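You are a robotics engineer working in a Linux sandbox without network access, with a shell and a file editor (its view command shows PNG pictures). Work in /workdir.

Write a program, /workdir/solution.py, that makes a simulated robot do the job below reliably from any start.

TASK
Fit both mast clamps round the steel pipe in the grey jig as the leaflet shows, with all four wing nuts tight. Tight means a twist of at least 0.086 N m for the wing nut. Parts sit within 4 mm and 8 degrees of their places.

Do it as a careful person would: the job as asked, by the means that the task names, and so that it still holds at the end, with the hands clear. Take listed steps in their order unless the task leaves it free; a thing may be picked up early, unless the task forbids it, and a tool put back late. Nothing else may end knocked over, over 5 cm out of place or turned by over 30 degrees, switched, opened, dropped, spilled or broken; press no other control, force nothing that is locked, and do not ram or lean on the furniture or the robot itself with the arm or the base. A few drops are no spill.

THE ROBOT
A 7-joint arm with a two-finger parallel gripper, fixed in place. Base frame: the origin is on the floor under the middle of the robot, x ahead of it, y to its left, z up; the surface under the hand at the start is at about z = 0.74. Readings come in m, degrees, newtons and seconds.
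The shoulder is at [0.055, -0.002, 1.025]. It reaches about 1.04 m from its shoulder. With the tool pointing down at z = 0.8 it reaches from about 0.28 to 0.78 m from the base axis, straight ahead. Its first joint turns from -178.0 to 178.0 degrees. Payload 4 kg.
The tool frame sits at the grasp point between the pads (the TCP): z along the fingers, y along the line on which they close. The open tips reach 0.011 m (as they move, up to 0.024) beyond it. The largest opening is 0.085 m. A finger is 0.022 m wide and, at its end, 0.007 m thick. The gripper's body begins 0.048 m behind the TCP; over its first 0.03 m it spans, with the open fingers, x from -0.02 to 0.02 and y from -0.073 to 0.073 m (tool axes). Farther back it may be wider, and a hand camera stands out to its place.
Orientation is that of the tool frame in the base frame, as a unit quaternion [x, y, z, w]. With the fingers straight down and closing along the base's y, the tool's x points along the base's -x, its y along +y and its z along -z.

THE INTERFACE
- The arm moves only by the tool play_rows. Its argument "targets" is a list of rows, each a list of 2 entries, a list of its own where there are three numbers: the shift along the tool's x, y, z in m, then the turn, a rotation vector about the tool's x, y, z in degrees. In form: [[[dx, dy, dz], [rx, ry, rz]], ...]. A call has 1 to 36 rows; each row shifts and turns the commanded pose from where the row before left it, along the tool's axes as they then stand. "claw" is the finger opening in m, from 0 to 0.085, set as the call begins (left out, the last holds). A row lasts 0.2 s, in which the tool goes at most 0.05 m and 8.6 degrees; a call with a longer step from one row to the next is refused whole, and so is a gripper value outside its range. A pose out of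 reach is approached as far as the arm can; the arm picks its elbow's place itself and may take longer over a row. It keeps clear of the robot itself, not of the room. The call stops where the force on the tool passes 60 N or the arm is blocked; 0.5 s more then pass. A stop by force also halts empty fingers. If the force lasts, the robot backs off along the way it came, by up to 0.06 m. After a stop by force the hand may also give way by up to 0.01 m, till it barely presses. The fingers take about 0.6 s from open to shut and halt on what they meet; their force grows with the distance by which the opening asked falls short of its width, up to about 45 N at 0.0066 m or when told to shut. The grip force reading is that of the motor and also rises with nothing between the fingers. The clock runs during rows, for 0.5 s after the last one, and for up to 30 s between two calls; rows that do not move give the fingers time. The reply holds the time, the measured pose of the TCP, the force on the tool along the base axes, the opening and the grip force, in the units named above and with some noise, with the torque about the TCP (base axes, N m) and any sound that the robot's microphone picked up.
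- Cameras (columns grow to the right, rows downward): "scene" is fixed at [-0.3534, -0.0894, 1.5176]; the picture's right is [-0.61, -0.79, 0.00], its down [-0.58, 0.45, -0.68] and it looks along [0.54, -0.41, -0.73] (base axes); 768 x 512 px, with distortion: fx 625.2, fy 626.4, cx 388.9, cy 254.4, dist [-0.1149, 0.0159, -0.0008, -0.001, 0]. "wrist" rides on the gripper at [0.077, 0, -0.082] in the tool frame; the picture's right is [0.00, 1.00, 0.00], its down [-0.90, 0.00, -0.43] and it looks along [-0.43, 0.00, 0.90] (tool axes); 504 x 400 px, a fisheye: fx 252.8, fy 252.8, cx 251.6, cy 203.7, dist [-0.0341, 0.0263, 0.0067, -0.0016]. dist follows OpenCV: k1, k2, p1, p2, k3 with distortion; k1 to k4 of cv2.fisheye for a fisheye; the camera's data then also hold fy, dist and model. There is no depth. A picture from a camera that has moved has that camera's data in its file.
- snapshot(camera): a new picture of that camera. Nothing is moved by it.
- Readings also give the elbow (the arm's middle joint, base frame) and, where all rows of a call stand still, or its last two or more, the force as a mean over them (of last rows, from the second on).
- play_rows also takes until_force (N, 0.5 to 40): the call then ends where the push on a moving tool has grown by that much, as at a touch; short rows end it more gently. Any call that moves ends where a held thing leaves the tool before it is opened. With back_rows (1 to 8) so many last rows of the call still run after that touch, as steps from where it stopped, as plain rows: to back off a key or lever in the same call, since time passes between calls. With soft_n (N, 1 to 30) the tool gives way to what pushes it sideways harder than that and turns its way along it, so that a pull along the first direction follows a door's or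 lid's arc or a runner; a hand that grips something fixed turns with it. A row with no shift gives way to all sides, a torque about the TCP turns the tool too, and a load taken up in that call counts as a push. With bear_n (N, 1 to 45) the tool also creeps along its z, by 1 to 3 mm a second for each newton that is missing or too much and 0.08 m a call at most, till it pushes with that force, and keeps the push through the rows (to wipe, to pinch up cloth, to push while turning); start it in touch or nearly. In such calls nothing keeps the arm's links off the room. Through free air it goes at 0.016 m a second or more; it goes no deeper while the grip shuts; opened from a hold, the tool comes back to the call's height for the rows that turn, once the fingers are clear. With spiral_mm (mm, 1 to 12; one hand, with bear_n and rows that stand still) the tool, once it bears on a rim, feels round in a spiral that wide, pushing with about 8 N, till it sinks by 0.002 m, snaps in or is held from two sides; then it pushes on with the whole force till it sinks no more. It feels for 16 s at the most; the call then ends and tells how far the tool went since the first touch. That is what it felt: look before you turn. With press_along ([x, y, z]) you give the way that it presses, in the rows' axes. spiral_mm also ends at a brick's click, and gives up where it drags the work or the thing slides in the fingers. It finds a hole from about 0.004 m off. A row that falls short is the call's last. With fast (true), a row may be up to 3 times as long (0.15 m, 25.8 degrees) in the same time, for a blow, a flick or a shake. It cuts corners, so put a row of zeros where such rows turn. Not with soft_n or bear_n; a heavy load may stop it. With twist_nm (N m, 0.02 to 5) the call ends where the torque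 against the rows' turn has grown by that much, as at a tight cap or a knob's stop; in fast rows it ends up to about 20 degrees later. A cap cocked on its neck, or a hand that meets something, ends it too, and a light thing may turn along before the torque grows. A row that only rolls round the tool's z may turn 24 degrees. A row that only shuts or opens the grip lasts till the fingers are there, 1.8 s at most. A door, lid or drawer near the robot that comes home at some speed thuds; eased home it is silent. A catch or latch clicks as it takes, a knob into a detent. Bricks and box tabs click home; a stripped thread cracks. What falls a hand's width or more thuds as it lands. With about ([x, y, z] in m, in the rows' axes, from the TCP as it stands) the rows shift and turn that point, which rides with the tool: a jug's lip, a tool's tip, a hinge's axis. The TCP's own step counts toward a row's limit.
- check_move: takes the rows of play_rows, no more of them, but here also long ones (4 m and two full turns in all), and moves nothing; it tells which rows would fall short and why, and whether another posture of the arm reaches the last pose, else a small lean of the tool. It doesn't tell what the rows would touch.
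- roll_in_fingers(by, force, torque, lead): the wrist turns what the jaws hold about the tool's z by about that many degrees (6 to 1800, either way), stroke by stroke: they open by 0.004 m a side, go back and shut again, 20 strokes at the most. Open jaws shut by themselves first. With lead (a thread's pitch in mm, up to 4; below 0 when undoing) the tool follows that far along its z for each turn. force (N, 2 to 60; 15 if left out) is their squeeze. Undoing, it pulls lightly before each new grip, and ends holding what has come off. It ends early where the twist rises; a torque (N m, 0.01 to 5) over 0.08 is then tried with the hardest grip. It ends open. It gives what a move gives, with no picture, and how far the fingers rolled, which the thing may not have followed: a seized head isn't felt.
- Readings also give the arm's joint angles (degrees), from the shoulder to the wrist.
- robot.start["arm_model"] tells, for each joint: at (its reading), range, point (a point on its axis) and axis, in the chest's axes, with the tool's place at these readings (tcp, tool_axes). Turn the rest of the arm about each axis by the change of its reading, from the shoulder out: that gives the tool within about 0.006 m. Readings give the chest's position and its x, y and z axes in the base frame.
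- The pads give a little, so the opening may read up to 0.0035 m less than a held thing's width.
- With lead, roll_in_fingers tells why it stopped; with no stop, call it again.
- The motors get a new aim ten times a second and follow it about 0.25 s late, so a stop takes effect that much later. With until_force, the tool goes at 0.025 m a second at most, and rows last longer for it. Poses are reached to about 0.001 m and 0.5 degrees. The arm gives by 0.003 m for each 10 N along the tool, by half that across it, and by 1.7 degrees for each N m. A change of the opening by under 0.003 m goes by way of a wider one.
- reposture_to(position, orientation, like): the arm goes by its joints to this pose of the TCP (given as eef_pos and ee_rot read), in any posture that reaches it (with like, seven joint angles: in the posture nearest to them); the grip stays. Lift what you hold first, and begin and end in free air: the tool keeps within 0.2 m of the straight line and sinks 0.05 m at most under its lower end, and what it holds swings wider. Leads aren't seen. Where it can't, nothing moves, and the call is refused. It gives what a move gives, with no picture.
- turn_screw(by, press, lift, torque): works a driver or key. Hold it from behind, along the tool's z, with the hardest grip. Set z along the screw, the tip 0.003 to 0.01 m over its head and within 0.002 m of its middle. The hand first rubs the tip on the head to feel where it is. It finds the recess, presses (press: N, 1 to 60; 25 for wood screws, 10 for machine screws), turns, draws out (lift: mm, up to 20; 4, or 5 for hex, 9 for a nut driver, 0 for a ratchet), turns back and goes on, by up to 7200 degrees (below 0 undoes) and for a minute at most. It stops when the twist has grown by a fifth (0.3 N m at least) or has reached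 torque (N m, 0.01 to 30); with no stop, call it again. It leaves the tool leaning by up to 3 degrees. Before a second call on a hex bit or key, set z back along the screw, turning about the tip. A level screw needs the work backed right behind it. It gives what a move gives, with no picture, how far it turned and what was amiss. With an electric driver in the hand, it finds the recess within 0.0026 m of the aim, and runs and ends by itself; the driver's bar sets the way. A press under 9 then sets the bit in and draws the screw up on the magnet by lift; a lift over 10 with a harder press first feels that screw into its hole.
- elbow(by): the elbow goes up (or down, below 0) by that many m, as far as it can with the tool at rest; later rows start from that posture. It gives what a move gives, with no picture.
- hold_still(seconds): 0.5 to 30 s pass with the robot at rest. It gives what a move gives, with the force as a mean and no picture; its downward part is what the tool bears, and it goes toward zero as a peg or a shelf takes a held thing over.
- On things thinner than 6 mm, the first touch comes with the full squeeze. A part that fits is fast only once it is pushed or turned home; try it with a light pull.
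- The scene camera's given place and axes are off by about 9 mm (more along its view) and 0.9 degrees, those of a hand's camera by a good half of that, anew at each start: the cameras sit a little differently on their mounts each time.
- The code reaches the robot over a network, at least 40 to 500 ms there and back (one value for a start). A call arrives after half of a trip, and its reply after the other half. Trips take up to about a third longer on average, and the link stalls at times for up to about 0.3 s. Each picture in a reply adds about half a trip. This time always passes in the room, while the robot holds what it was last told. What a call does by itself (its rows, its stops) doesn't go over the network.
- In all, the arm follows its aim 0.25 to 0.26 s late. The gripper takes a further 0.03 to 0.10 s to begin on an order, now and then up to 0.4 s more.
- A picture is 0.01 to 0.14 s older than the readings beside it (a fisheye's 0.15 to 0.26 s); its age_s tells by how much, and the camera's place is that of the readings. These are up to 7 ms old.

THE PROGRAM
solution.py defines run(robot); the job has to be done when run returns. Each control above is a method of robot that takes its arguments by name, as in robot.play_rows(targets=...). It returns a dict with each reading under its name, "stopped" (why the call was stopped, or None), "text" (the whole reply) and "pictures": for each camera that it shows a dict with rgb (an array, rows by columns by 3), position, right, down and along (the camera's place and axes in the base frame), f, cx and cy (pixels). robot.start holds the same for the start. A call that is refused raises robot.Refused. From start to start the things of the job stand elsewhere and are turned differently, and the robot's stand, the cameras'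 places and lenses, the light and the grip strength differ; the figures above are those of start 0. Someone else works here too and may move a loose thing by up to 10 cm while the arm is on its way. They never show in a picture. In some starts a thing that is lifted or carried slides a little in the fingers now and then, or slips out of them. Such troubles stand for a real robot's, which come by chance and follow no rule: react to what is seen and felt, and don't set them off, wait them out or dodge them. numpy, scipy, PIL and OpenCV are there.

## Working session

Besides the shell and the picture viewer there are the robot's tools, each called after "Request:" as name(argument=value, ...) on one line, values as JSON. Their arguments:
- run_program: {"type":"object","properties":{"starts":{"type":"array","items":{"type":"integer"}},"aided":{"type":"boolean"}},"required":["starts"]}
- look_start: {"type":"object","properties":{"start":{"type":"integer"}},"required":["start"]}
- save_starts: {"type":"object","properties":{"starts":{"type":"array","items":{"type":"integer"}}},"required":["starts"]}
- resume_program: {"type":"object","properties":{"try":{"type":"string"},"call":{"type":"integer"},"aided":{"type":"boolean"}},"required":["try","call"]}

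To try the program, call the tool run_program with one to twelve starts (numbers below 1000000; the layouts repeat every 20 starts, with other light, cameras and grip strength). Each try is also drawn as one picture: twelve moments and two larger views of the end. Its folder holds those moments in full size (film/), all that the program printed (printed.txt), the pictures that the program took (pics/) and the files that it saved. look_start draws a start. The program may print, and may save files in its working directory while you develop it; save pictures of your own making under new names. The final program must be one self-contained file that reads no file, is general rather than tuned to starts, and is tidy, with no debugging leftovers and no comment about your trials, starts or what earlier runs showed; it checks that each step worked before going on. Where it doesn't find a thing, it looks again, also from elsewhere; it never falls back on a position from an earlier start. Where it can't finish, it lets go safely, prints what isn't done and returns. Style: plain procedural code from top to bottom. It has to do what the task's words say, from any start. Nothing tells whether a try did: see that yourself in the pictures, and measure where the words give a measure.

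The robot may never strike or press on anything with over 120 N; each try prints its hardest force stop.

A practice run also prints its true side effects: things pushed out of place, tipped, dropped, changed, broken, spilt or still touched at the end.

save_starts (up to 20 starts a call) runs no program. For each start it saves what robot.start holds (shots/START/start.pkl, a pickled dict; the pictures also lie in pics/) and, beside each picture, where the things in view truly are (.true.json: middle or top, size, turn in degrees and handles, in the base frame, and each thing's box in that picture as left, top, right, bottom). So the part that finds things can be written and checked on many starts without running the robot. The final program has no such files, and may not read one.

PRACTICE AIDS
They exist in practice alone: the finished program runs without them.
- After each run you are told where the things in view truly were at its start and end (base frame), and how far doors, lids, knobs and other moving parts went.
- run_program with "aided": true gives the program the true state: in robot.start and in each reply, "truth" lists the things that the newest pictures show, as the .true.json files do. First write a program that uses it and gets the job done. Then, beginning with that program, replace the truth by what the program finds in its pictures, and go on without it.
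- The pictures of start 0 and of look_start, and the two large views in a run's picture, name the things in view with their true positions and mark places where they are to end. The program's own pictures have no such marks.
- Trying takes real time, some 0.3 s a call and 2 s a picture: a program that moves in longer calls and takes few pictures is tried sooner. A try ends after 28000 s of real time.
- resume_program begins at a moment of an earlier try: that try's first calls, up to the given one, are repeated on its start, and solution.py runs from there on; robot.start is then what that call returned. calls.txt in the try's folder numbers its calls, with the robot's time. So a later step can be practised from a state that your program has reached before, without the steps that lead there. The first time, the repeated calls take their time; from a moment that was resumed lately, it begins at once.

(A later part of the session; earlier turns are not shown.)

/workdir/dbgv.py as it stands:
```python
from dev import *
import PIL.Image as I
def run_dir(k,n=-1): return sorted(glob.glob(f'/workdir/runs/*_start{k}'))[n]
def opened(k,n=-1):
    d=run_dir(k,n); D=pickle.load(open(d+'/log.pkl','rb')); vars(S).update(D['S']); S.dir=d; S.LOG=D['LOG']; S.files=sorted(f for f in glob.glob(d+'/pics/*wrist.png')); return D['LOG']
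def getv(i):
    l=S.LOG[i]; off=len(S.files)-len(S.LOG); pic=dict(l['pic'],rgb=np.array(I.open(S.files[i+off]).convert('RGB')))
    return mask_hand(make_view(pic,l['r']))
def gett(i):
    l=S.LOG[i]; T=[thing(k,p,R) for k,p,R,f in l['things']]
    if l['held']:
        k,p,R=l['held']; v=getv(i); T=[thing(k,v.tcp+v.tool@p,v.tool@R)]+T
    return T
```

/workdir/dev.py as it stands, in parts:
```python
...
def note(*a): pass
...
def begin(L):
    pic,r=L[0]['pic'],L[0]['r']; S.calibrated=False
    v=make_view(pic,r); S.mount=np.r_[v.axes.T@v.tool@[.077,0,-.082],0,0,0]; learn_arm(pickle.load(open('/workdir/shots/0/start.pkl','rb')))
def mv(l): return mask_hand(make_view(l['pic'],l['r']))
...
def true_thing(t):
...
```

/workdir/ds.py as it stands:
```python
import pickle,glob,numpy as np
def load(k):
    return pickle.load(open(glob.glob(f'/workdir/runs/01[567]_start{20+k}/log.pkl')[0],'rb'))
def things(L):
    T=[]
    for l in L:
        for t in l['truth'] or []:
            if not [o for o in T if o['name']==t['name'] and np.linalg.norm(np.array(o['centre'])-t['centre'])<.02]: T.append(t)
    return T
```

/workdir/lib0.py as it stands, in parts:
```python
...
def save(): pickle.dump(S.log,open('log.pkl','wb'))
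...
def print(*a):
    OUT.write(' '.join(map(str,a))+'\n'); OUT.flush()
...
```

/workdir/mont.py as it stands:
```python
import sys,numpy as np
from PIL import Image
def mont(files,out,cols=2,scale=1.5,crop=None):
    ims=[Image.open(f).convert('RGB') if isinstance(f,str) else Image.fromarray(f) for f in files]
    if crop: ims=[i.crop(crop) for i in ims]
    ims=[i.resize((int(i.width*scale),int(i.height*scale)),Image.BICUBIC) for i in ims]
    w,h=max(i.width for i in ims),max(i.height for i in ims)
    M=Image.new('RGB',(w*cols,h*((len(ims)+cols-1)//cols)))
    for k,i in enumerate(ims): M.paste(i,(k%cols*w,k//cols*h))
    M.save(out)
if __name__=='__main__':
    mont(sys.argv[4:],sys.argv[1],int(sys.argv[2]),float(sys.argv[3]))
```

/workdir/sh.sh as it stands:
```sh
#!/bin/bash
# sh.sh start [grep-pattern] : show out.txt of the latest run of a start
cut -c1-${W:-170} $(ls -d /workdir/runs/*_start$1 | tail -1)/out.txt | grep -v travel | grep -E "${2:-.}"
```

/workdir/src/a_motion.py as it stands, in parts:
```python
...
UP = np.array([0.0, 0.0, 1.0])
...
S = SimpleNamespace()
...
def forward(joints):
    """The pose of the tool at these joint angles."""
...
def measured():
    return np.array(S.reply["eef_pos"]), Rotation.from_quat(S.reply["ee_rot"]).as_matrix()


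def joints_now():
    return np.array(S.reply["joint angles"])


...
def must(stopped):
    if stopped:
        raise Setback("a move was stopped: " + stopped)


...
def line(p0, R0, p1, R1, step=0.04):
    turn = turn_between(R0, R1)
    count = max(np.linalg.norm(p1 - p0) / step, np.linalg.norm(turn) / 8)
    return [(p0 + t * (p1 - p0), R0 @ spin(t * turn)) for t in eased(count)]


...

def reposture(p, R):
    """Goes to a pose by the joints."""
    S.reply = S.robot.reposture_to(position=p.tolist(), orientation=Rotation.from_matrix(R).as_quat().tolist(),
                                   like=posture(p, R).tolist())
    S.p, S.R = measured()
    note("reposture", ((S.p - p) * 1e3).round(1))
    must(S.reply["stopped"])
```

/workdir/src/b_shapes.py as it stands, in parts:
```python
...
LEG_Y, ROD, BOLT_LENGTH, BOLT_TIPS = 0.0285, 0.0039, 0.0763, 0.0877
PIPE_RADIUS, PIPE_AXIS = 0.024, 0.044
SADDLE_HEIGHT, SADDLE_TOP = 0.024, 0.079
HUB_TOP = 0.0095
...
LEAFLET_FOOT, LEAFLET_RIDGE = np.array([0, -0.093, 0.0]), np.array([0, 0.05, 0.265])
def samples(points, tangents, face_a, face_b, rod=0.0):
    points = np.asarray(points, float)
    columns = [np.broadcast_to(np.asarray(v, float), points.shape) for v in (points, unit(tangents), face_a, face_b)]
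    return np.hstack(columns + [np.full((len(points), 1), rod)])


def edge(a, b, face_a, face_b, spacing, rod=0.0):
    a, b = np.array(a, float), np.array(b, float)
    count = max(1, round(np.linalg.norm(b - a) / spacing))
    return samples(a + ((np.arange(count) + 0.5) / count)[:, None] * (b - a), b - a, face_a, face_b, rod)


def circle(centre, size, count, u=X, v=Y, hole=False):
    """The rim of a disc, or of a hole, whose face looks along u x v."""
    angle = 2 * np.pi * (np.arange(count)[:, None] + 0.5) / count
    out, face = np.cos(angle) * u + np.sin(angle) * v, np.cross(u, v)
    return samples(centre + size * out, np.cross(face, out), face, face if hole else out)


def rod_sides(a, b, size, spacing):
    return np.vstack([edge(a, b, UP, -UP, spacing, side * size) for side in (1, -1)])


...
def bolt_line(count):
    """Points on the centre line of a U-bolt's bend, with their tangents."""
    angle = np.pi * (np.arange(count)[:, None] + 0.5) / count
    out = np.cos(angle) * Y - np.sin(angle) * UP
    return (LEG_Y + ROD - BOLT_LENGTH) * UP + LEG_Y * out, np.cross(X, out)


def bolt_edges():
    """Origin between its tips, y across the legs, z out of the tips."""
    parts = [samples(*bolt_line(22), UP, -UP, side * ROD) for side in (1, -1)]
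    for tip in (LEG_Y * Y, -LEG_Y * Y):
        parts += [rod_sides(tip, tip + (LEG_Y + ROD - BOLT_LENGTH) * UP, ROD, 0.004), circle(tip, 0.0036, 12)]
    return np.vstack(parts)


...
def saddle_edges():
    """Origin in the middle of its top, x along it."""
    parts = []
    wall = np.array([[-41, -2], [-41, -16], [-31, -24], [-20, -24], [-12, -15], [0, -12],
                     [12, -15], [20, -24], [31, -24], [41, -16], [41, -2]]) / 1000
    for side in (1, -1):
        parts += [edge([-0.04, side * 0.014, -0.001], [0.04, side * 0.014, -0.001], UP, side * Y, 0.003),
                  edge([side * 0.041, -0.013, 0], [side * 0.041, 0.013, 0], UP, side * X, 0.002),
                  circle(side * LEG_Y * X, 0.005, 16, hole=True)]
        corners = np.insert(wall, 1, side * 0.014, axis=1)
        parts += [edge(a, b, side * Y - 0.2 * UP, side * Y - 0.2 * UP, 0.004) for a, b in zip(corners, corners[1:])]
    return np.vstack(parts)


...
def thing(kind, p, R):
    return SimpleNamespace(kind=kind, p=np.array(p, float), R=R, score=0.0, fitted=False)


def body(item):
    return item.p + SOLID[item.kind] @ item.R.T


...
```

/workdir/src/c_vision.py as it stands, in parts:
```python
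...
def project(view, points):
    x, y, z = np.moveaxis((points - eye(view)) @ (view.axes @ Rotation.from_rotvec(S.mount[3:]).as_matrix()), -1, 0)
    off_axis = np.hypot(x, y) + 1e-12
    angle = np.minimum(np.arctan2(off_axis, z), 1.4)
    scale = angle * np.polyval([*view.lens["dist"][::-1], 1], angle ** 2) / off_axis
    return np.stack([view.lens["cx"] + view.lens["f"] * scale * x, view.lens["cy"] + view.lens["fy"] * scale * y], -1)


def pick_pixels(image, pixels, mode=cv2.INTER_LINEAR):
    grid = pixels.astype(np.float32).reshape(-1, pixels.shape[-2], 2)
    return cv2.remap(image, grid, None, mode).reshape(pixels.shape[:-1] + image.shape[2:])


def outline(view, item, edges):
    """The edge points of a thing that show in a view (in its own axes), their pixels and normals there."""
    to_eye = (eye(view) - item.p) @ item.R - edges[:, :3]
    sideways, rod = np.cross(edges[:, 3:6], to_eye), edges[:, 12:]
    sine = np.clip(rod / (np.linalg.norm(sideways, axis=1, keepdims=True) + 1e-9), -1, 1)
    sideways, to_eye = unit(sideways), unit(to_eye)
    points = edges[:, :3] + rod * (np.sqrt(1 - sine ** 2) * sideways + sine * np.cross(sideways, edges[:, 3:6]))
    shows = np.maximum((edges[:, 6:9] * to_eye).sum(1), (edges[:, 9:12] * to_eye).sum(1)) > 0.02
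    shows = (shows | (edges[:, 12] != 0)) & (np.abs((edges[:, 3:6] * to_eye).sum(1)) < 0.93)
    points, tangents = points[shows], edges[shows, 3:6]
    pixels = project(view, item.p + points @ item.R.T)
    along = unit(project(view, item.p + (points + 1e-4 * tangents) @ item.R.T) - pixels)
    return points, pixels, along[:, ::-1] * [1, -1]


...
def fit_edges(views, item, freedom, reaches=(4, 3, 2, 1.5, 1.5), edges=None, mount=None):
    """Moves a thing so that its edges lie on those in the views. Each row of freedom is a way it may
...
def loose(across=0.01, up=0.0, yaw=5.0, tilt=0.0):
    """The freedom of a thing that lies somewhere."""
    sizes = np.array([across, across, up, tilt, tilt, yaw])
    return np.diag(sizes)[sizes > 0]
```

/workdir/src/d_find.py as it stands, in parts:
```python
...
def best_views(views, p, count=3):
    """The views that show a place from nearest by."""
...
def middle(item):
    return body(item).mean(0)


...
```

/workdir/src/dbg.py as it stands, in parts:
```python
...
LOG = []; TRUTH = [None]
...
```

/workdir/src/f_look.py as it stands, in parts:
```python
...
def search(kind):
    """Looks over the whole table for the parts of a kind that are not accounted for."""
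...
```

```bash
cd /workdir && for k in 20 22 25 34; do echo == $k; W=120 ./sh.sh $k "hold (saddle|nut)|touch|pull|lowered (saddle|nut)" | sed 's/ p[0-9]* / /; s/  */ /g; s/\[ /[/g' | cut -c1-95; done | sed -n '18,200p'
```

```text
990 hold nut 0.0154 0.66 0.71 [-0.6 0.1 1.6] [0. -2.8 1. ] vs [0.6 0.6 -0.3] tilt 0
998 hold nut 0.0154 0.71 0.73 [-1.9 0.2 4.2] [-0. 7.1 0.6] vs [0.3 -0.4 0.4] tilt 1
1006 touch True [-0.2 1. -0.9] [0.1, 0.1, 0.7]
1015 pull 2.7 [-0.1 -0. -1.1]
1175 hold nut 0.0145 0.51 0.52 [-2.9 0.3 3.8] [0.1 7.4 -3.3] vs [-0.2 0.2 -0.7] tilt 0
1183 hold nut 0.0145 0.61 0.63 [-3.4 0.3 3.6] [-0. -0.5 0.4] vs [0.1 0.3 -0.7] tilt 0
1192 touch True [0.1 -0.2 -1.3] [0.5, -0.4, 0.4]
1201 pull 3.4 [0.5 -0.3 -2. ]
== 22
454 hold saddle 0.028 0.77 0.79 [-1. 0.2 0.1] [0. 1.3 -0. ] vs [0.1 0.7 0.9] tilt 0
465 hold saddle 0.028 0.91 0.92 [-0.3 0.3 0.4] [-0. -0.1 0. ] vs [-0.3 -0.5 1. ] tilt 1
470 hold saddle 0.028 0.87 0.88 [-0.4 0.3 0.6] [-0. -0. 0.] vs [0.1 -0.8 1.2] tilt 1
478 lowered saddle True 0.6 [0.0, 0.8, 0.1]
517 hold saddle 0.0279 0.86 0.91 [-0. 0.2 -0.8] [-0. -0. -0.] vs [-0.5 -0.2 -0.8] tilt 0
524 hold saddle 0.0279 0.82 0.86 [0.8 0.3 -0.9] [-0. -0.6 -0. ] vs [-0.2 -0.3 -0.8] tilt 1
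530 hold saddle 0.0279 0.82 0.85 [0.3 0.4 -0.5] [-0. -0.5 -0. ] vs [0.4 -0.1 -0.2] tilt 1
536 lowered saddle False -1.1 [-0.8, 1.4, 3.8]
580 hold nut 0.0157 0.61 0.73 [0. 0.1 -0.8] [0.2 5.6 -2.2] vs [0.4 -0.1 1. ] tilt 0
590 hold nut 0.0157 0.57 0.7 [-0.8 0.3 -0.9] [0. -2.9 0. ] vs [-0.9 0.6 1.2] tilt 1
597 touch True [-0.3 -0.3 0.8] [-0.4, 0.6, 0.9]
606 pull 3.9 [0.2 -0.9 -0.3]
761 hold nut 0.0157 0.67 0.71 [-0. 0.2 -0.7] [-0. -1.7 -0.8] vs [-0.4 -0.7 -0.1] tilt 0
769 hold nut 0.0157 0.69 0.71 [0.3 0.3 -0.4] [0. 6. -0.5] vs [0.2 -0.5 -1.1] tilt 0
776 touch True [-0.2 -0.6 -2.9] [0.2, -0.3, -0.1]
785 pull 3.6 [-0.1 -0.5 -3. ]
954 hold nut 0.0154 0.63 0.75 [2.2 0.2 -3.5] [0.2 1.6 -0.7] vs [-0.5 -0. -0.7] tilt 0
960 hold nut 0.0154 0.65 0.73 [1.4 0.2 -3.2] [0.3 -0.8 -1.2] vs [0.1 -0.5 -0. ] tilt 1
967 lowered nut True -1.5 [0.7, -0.3, 0.0]
997 hold nut 0.0156 0.61 0.68 [1.4 0.2 -1.5] [-0. 6.1 0.6] vs [0.1 -0. 0.5] tilt 0
1005 hold nut 0.0156 0.64 0.71 [0.7 0.4 -1. ] [-0. 3.6 0.1] vs [-0.1 -0.1 0.6] tilt 1
1013 touch True [-0.9 0.4 -1.6] [0.5, 0.5, 1.4]
1021 pull 3.4 [-0.1 0.2 -2.3]
1145 hold nut 0.0378 0.67 0.78 [-3.4 0.1 2.4] [-0.1 0.1 0.1] vs [-0.2 0.1 -0.7] tilt 0
1159 hold nut 0.0378 0.67 0.78 [-0.9 0.2 -0.8] [-0.1 -1. 0.1] vs [-0.2 0.1 -0.6] tilt 0
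1163 lowered nut True -1.2 [-0.2, -0.1, 0.8]
1206 hold nut 0.0156 0.63 0.71 [-0.8 0.2 -0.4] [-0. -1.2 0.5] vs [0.5 -0.5 -0.2] tilt 0
1213 hold nut 0.0156 0.59 0.7 [-0.5 0.3 -0.9] [0. -1.2 0.3] vs [0.5 0.3 -0.1] tilt 0
1221 touch False [-0.1 -0.5 -1.9] [1.8, -0.7, 2.8]
1230 pull 1.8 [0.3 -0.7 -3.4]
== 25
494 hold saddle 0.0282 0.91 0.94 [-0.1 -0. 0.9] [-0. 0.3 0. ] vs [-0.2 0.6 1.5] tilt 0
500 hold saddle 0.0282 0.87 0.9 [-0.2 -0.1 1.6] [-0. -0.9 0. ] vs [-0.8 0.1 0.9] tilt 1
504 hold saddle 0.0282 0.87 0.9 [-0.3 -0.1 1.3] [0. -0.2 -0. ] vs [-0.9 0.2 1.8] tilt 1
507 lowered saddle False 1.2 [-0.2, 0.8, 4.7]
549 hold saddle 0.0283 0.86 0.89 [-1.1 0.2 1.9] [-0. 1.1 0. ] vs [-1.4 -0. 1.2] tilt 9
563 hold saddle 0.0283 0.71 0.92 [-2.5 -0. 4.7] [0. -2.1 -0. ] vs [-0.7 0.3 2.3] tilt 4
567 lowered saddle False -2.6 [-0.2, 0.5, 1.9]
604 hold saddle 0.0282 0.78 0.82 [-1. 0.3 0.3] [0. 1.8 0. ] vs [-0.2 -0.4 0.2] tilt 0
609 hold saddle 0.0282 0.86 0.87 [0.1 0.2 0.5] [0. -0.1 0. ] vs [0.2 -0.1 0.4] tilt 2
612 hold saddle 0.0282 0.86 0.87 [-1.9 0.2 1.7] [-0. 1. 0.] vs [0.4 -0.4 -0.2] tilt 2
617 lowered saddle True 0.3 [-1.8, -0.1, 0.6]
654 hold nut 0.0156 0.62 0.62 [-0.6 0.3 0.1] [0. -3.8 -0.9] vs [-0.1 -0.2 -0.3] tilt 0
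661 hold nut 0.0156 0.72 0.75 [0.6 0.2 0.2] [0. 11.6 -0. ] vs [-0.1 0.1 0.1] tilt 1
667 touch True [0.2 -0.3 -1. ] [-0.3, 0.7, 0.1]
675 pull 3.2 [0.1 0.5 -1.5]
798 hold nut 0.0157 0.6 0.67 [-0.6 0. 0.1] [-0. 5. 0.2] vs [-0.5 -0.1 -0.7] tilt 0
807 hold nut 0.0157 0.66 0.74 [-0.3 0.1 0.5] [-0. 11.1 0.4] vs [0.1 0.3 -0.8] tilt 1
814 touch True [0.3 -0.5 -2.5] [-0.6, 0.0, -0.3]
823 pull 3.1 [0.7 -0.4 -3.7]
1000 hold nut 0.0035 0.02 0.03 [7.8 0. 7.8] [-0. -0.1 0. ] vs [0.1 -0.3 0.1] tilt 1
1008 hold nut 0.0035 0.02 0.24 [14.6 0.1 13.8] [0.1 22.1 -0.6] vs [-0. -0.5 1.5] tilt 5
== 34
462 hold saddle 0.0282 0.76 0.8 [-0.6 -0.1 1.8] [0. -0.1 -0. ] vs [-0.3 -0.2 0.5] tilt 4
468 hold saddle 0.0282 0.81 0.89 [-1.9 0.1 4. ] [0. -1.6 -0. ] vs [-0.1 -0.1 0.5] tilt 0
471 hold saddle 0.0282 0.8 0.9 [-0.2 0. 2.6] [-0. -1.8 -0. ] vs [-0.5 -0.6 0.9] tilt 0
477 lowered saddle True 0.7 [-0.1, 0.0, 0.5]
531 hold saddle 0.028 0.91 0.92 [-0.2 -0.3 -0.1] [0. 0.6 0. ] vs [-0.4 -0. 0.3] tilt 4
537 hold saddle 0.028 0.83 0.9 [-0.6 0.1 2.8] [0. -2.4 0. ] vs [0.3 -0.5 1.4] tilt 0
542 hold saddle 0.028 0.83 0.89 [-2.8 0.2 4.5] [0. -2.1 0. ] vs [0.4 0.6 1.8] tilt 0
549 lowered saddle True 1.1 [-0.3, 0.4, 0.3]
595 hold nut 0.0033 0.71 0.71 [0.3 -0.2 -0.9] [-0. -0.4 0.5] vs [-0.1 0.3 -0.1] tilt 0
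600 hold nut 0.0033 0.67 0.67 [-0.8 0. 1.2] [-0. -1.5 -0.1] vs [-0.3 0.4 -0.8] tilt 1
606 lowered nut True -0.3 [0.0, 0.0, 0.4]
642 hold nut 0.0156 0.64 0.67 [0.2 -0.1 1.2] [-0.1 8.5 0.8] vs [-0.3 0.5 -0.1] tilt 0
652 hold nut 0.0156 0.67 0.73 [0.5 -0.1 1.3] [-0. 10.7 0. ] vs [0.6 0.6 -0.1] tilt 1
661 touch True [0. -0.2 -0.5] [0.1, 0.8, 0.9]
670 pull 3.2 [-0.1 0.4 -0.8]
850 hold nut 0.0156 0.69 0.71 [-0.6 -0.2 0.3] [-0. -1. 0.3] vs [0.2 0.5 -0.4] tilt 0
859 hold nut 0.0156 0.71 0.76 [0.5 -0.1 0.3] [-0. 10.3 0.2] vs [-0. -0.2 -0.5] tilt 0
868 touch True [0. 0.5 -1.1] [0.4, -0.4, 0.2]
877 pull 3.6 [0.3 1. -1.5]
1070 hold nut 0.0156 0.61 0.66 [-1.2 -0.2 1.6] [0. 7.1 -0.8] vs [0.9 -0. -0.2] tilt 0
1079 hold nut 0.0156 0.49 0.52 [0.4 -0.1 -0.2] [-0.1 9. 1.1] vs [-0.3 -0.5 0.7] tilt 1
1087 touch True [-0.9 -0.4 1.1] [0.1, -0.3, 0.2]
1096 pull 4.0 [-0.7 -1.3 1.1]
1288 hold nut 0.0032 0.02 0.02 [-0.7 0. -0.5] [0. -0.2 -0. ] vs [0.3 0.4 0.4] tilt 0
1300 hold nut 0.0032 0.01 0.02 [-1.1 0. -2.1] [0. -4.2 -0. ] vs [-0.1 0.4 -0.3] tilt 24
```

```bash
cd /workdir && python - <<'E'
import re,glob
for d in sorted(glob.glob('runs/021_*')):
    tot={}; cur=None
    for l in open(d+'/out.txt'):
        m=re.search(r'## (\w+) (\(.*\))',l)
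        if m: cur=(m.group(2)); tot.setdefault(cur,[]).append('|') if 'nut' in m.group(1) else None
        m=re.search(r'stroke (-?\d+) (\S+)',l)
        if m: tot[cur].append(int(m.group(1)) if m.group(2)=='None' else m.group(1)+'*')
    for k,v in tot.items():
        if len(v)>2: print(d[-2:],k,sum(int(str(x).strip('*')) for x in v if x!='|'),[x for x in v if x!=180])
E
cat > t19.py <<'E'
from dbgv import *
opened(22)
best=None
lf=[t for t in S.things if t.kind=='leaflet'][0]
sc=[]
for i in range(len(S.LOG)):
    l=S.LOG[i]; v=SimpleNamespace(lens=l['pic'],tcp=np.array(l['r']['eef_pos']),axes=np.column_stack([l['pic'][k] for k in('right','down','along')]))
    px=project(v,body(lf)); ins=(px[:,0]>0)&(px[:,0]<504)&(px[:,1]>0)&(px[:,1]<300)
    sc.append(ins.mean()**3*cv2.contourArea(cv2.convexHull(px.astype(np.float32))))
i=int(np.argmax(sc)); v=getv(i)
u,w=np.meshgrid(np.linspace(-.21,.21,1100),np.linspace(1,0,790))
P=lf.p+(LEAFLET_FOOT+w[...,None]*(LEAFLET_RIDGE-LEAFLET_FOOT)+u[...,None]*X)@lf.R.T
I.fromarray(pick_pixels(v.lens['rgb'],project(v,P),cv2.INTER_CUBIC)).save('pics/a.png')
E
python t19.py
```

```text
20 (1, 1) 1652 ['|', 154, '|', '50*', '|', '8*']
20 (1, -1) 1971 ['|', 154, '177*', '|', '16*', '|', '4*']
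20 (-1, 1) 1650 ['|', 154, '|', '50*', '|', '6*']
20 (-1, -1) 1994 ['|', 142, 179, '39*', '|', '12*', '|', '2*']
22 (1, 1) 1822 ['|', 154, '|', '43*', '|', '5*']
22 (1, -1) 1917 ['|', 154, 179, '126*', '|', '12*', '|', '6*']
22 (-1, 1) 1639 ['|', 154, '|', '28*', '|', '17*']
22 (-1, -1) 2062 ['|', 154, '92*', '|', '9*', '|', '7*']
25 (1, 1) 1414 ['|', 154]
25 (1, -1) 2011 ['|', 154, '57*']
34 (1, 1) 1774 ['|', 154]
34 (1, -1) 1938 ['|', 154, '164*']
34 (-1, 1) 2098 ['|', 155, '143*']
```

View /workdir/pics/a.png

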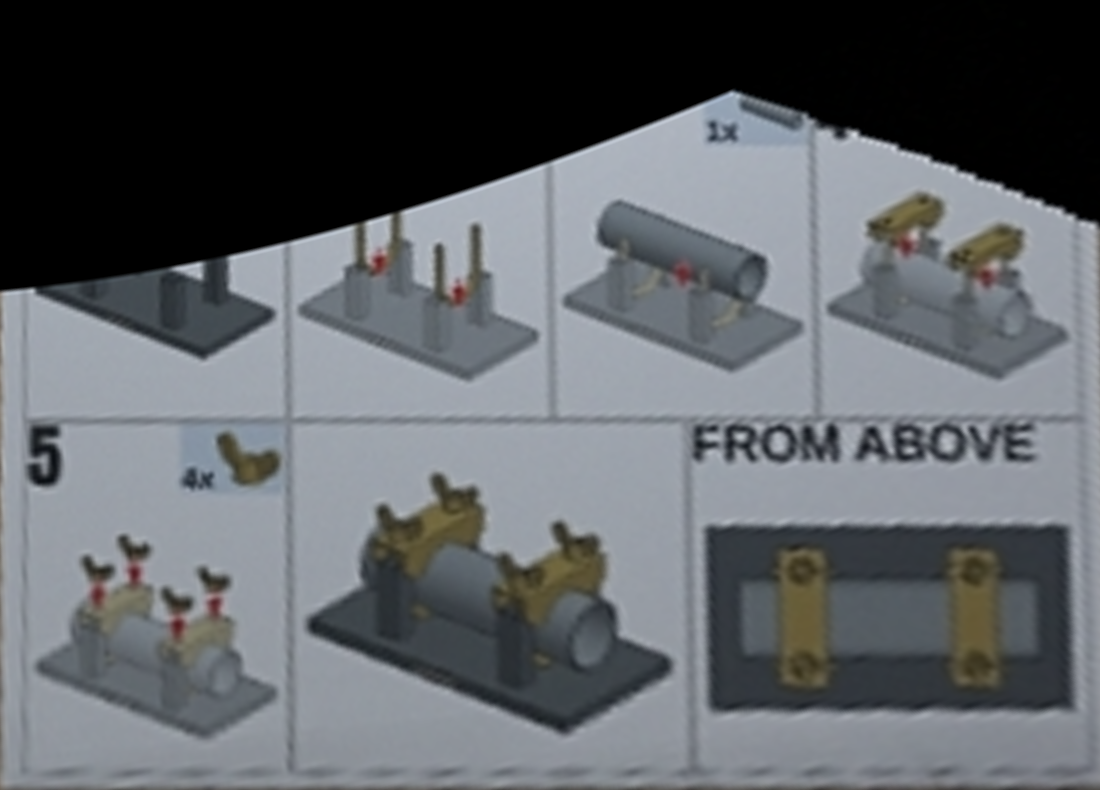

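```bash
cd /workdir && cp -r src src_021 && python - <<'E'
def sub(path, *pairs):
    s=open(path).read()
    for a,b in pairs:
        assert a in s, (path,a)
        s=s.replace(a,b)
    open(path,'w').write(s)
def between(path,a,b,new):
    s=open(path).read(); i=s.index(a); j=s.index(b,i) if b else len(s)
    open(path,'w').write(s[:i]+new+s[j:])

between('src/a_motion.py','def reposture',None,'''def reposture(joints):
    """Goes to a posture by the joints, in pieces that keep the tool near a straight line."""
    pieces = int(np.abs(joints - joints_now()).max() / 55) + 1
    for like in np.linspace(joints_now(), joints, pieces + 1)[1:]:
        p, R = forward(like)
        S.reply = S.robot.reposture_to(position=p.tolist(), orientation=Rotation.from_matrix(R).as_quat().tolist(),
                                       like=like.tolist())
        S.p, S.R = measured()
        note("reposture", like.round())
        must(S.reply["stopped"])
''')
sub('src/b_shapes.py',
('edge(a, b, UP, -UP, spacing, side * size)','edge(a, b, 0, 0, spacing, side * size)'),
('samples(*bolt_line(22), UP, -UP, side * ROD)','samples(*bolt_line(22), 0, 0, side * ROD)'),
('''    """The rim of a disc, or of a hole, whose face looks along u x v."""''','''    """The rim of a disc whose face looks along u x v, or that of a hole."""'''),
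('face, face if hole else out)','face, -face if hole else out)'),
('''        parts += [edge([-0.04, side * 0.014, -0.001], [0.04, side * 0.014, -0.001], UP, side * Y, 0.003),
                  edge([side * 0.041, -0.013, 0], [side * 0.041, 0.013, 0], UP, side * X, 0.002),
                  circle(side * LEG_Y * X, 0.005, 16, hole=True)]
''','''        near, far = np.array([[0, side * (0.014 - 0.3 * FOLD), -0.3 * FOLD], [0, side * (0.014 - FOLD), -FOLD]])
        parts += [edge(near - 0.04 * X, near + 0.04 * X, side * Y, side * Y, 0.003),
                  edge(far - 0.04 * X, far + 0.04 * X, -side * Y, -side * Y, 0.003, -side * FOLD),
                  edge([side * 0.041, -0.012, 0], [side * 0.041, 0.012, 0], UP, -UP, 0.002),
                  circle(side * LEG_Y * X, HOLE, 16, hole=True)]
'''),
('SADDLE_HEIGHT, SADDLE_TOP = 0.024, 0.079','SADDLE_HEIGHT, SADDLE_TOP, FOLD, HOLE = 0.024, 0.079, 0.003, 0.005'),
('R=R, score=0.0, fitted=False)','R=R, score=0.0, place=None, rank=0, snags=[])'),
('''def body(item):''','''def copy_of(item):
    return thing(item.kind, item.p, item.R)


def body(item):'''),
)
sub('src/c_vision.py',
('''    shows = np.maximum((edges[:, 6:9] * to_eye).sum(1), (edges[:, 9:12] * to_eye).sum(1)) > 0.02
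    shows = (shows | (edges[:, 12] != 0)) & (np.abs((edges[:, 3:6] * to_eye).sum(1)) < 0.93)
''','''    shows = np.maximum((edges[:, 6:9] * to_eye).sum(1), (edges[:, 9:12] * to_eye).sum(1)) >= 0
    shows &= np.abs((edges[:, 3:6] * to_eye).sum(1)) < 0.93
'''))
E
cat > t20.py <<'E'
from dev import *
import sys,dev
M=pickle.load(open('mounts.pkl','rb'))
res={}
variants=[(f,h,ly) for f in(.0005,.0015,.003) for h in(.0045,.005) for ly in (.0285,.029)]
for k in (0,1,2,3,4,6,7,9,11,12):
    L=load(k); begin(L); S.table=.74; S.things=[]; T=things(L)
    S.mount=M[k][0]; S.calibrated=True
    VC=[mv(l) for l in L if l.get('thing')]
    for t in T:
        if t['name']!='pipe saddle' or t['tilt']>0: continue
        for v in variants:
            dev.FOLD,dev.HOLE,dev.LEG_Y=v; E=saddle_edges()
            b=true_thing(t); p0,R0=b.p.copy(),b.R.copy()
            V=best_views(VC,middle(b),2)
            s=copy_of(b); fit_edges(V[:1],s,loose(.003,.003,5,0),(3,2,1.5,1.5),E)
            fit_edges(V,b,loose(.003,.003,5,5),(3,2,1.5,1.5),E)
            res.setdefault(v,[]).append(np.r_[b.score*100,(b.p-p0)@R0*1e3,(s.p-p0)[2]*1e3])
for v,r in res.items(): print(v,np.mean(r,0),np.std(r,0))
E
python t20.py
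```

```text
(0.0005, 0.0045, 0.0285) [91.56 -0.03  0.11 -0.35 -0.4 ] [3.89 0.46 0.37 0.53 0.54]
(0.0005, 0.0045, 0.029) [90.86  0.11  0.1  -0.42 -0.37] [3.9  0.46 0.37 0.55 0.55]
(0.0005, 0.005, 0.0285) [91.34  0.08  0.09 -0.22 -0.13] [3.98 0.46 0.4  0.62 0.63]
(0.0005, 0.005, 0.029) [90.23  0.03  0.09 -0.37 -0.34] [4.12 0.4  0.38 0.71 0.72]
(0.0015, 0.0045, 0.0285) [91.34 -0.02  0.13 -0.18 -0.3 ] [3.91 0.46 0.42 0.56 0.53]
(0.0015, 0.0045, 0.029) [90.49  0.15  0.13 -0.23 -0.27] [3.98 0.46 0.43 0.55 0.51]
(0.0015, 0.005, 0.0285) [90.94  0.13  0.11 -0.01  0.09] [4.15 0.45 0.44 0.63 0.71]
(0.0015, 0.005, 0.029) [89.88  0.05  0.12 -0.17 -0.17] [4.19 0.38 0.43 0.65 0.66]
(0.003, 0.0045, 0.0285) [90.1   0.01  0.17  0.15 -0.1 ] [4.58 0.48 0.58 0.57 0.55]
(0.003, 0.0045, 0.029) [88.93  0.2   0.16  0.07 -0.09] [4.69 0.49 0.56 0.58 0.59]
(0.003, 0.005, 0.0285) [89.14  0.17  0.16  0.27  0.04] [4.84 0.47 0.64 0.71 0.63]
(0.003, 0.005, 0.029) [88.29  0.1   0.17  0.05 -0.09] [4.96 0.42 0.61 0.63 0.67]
```

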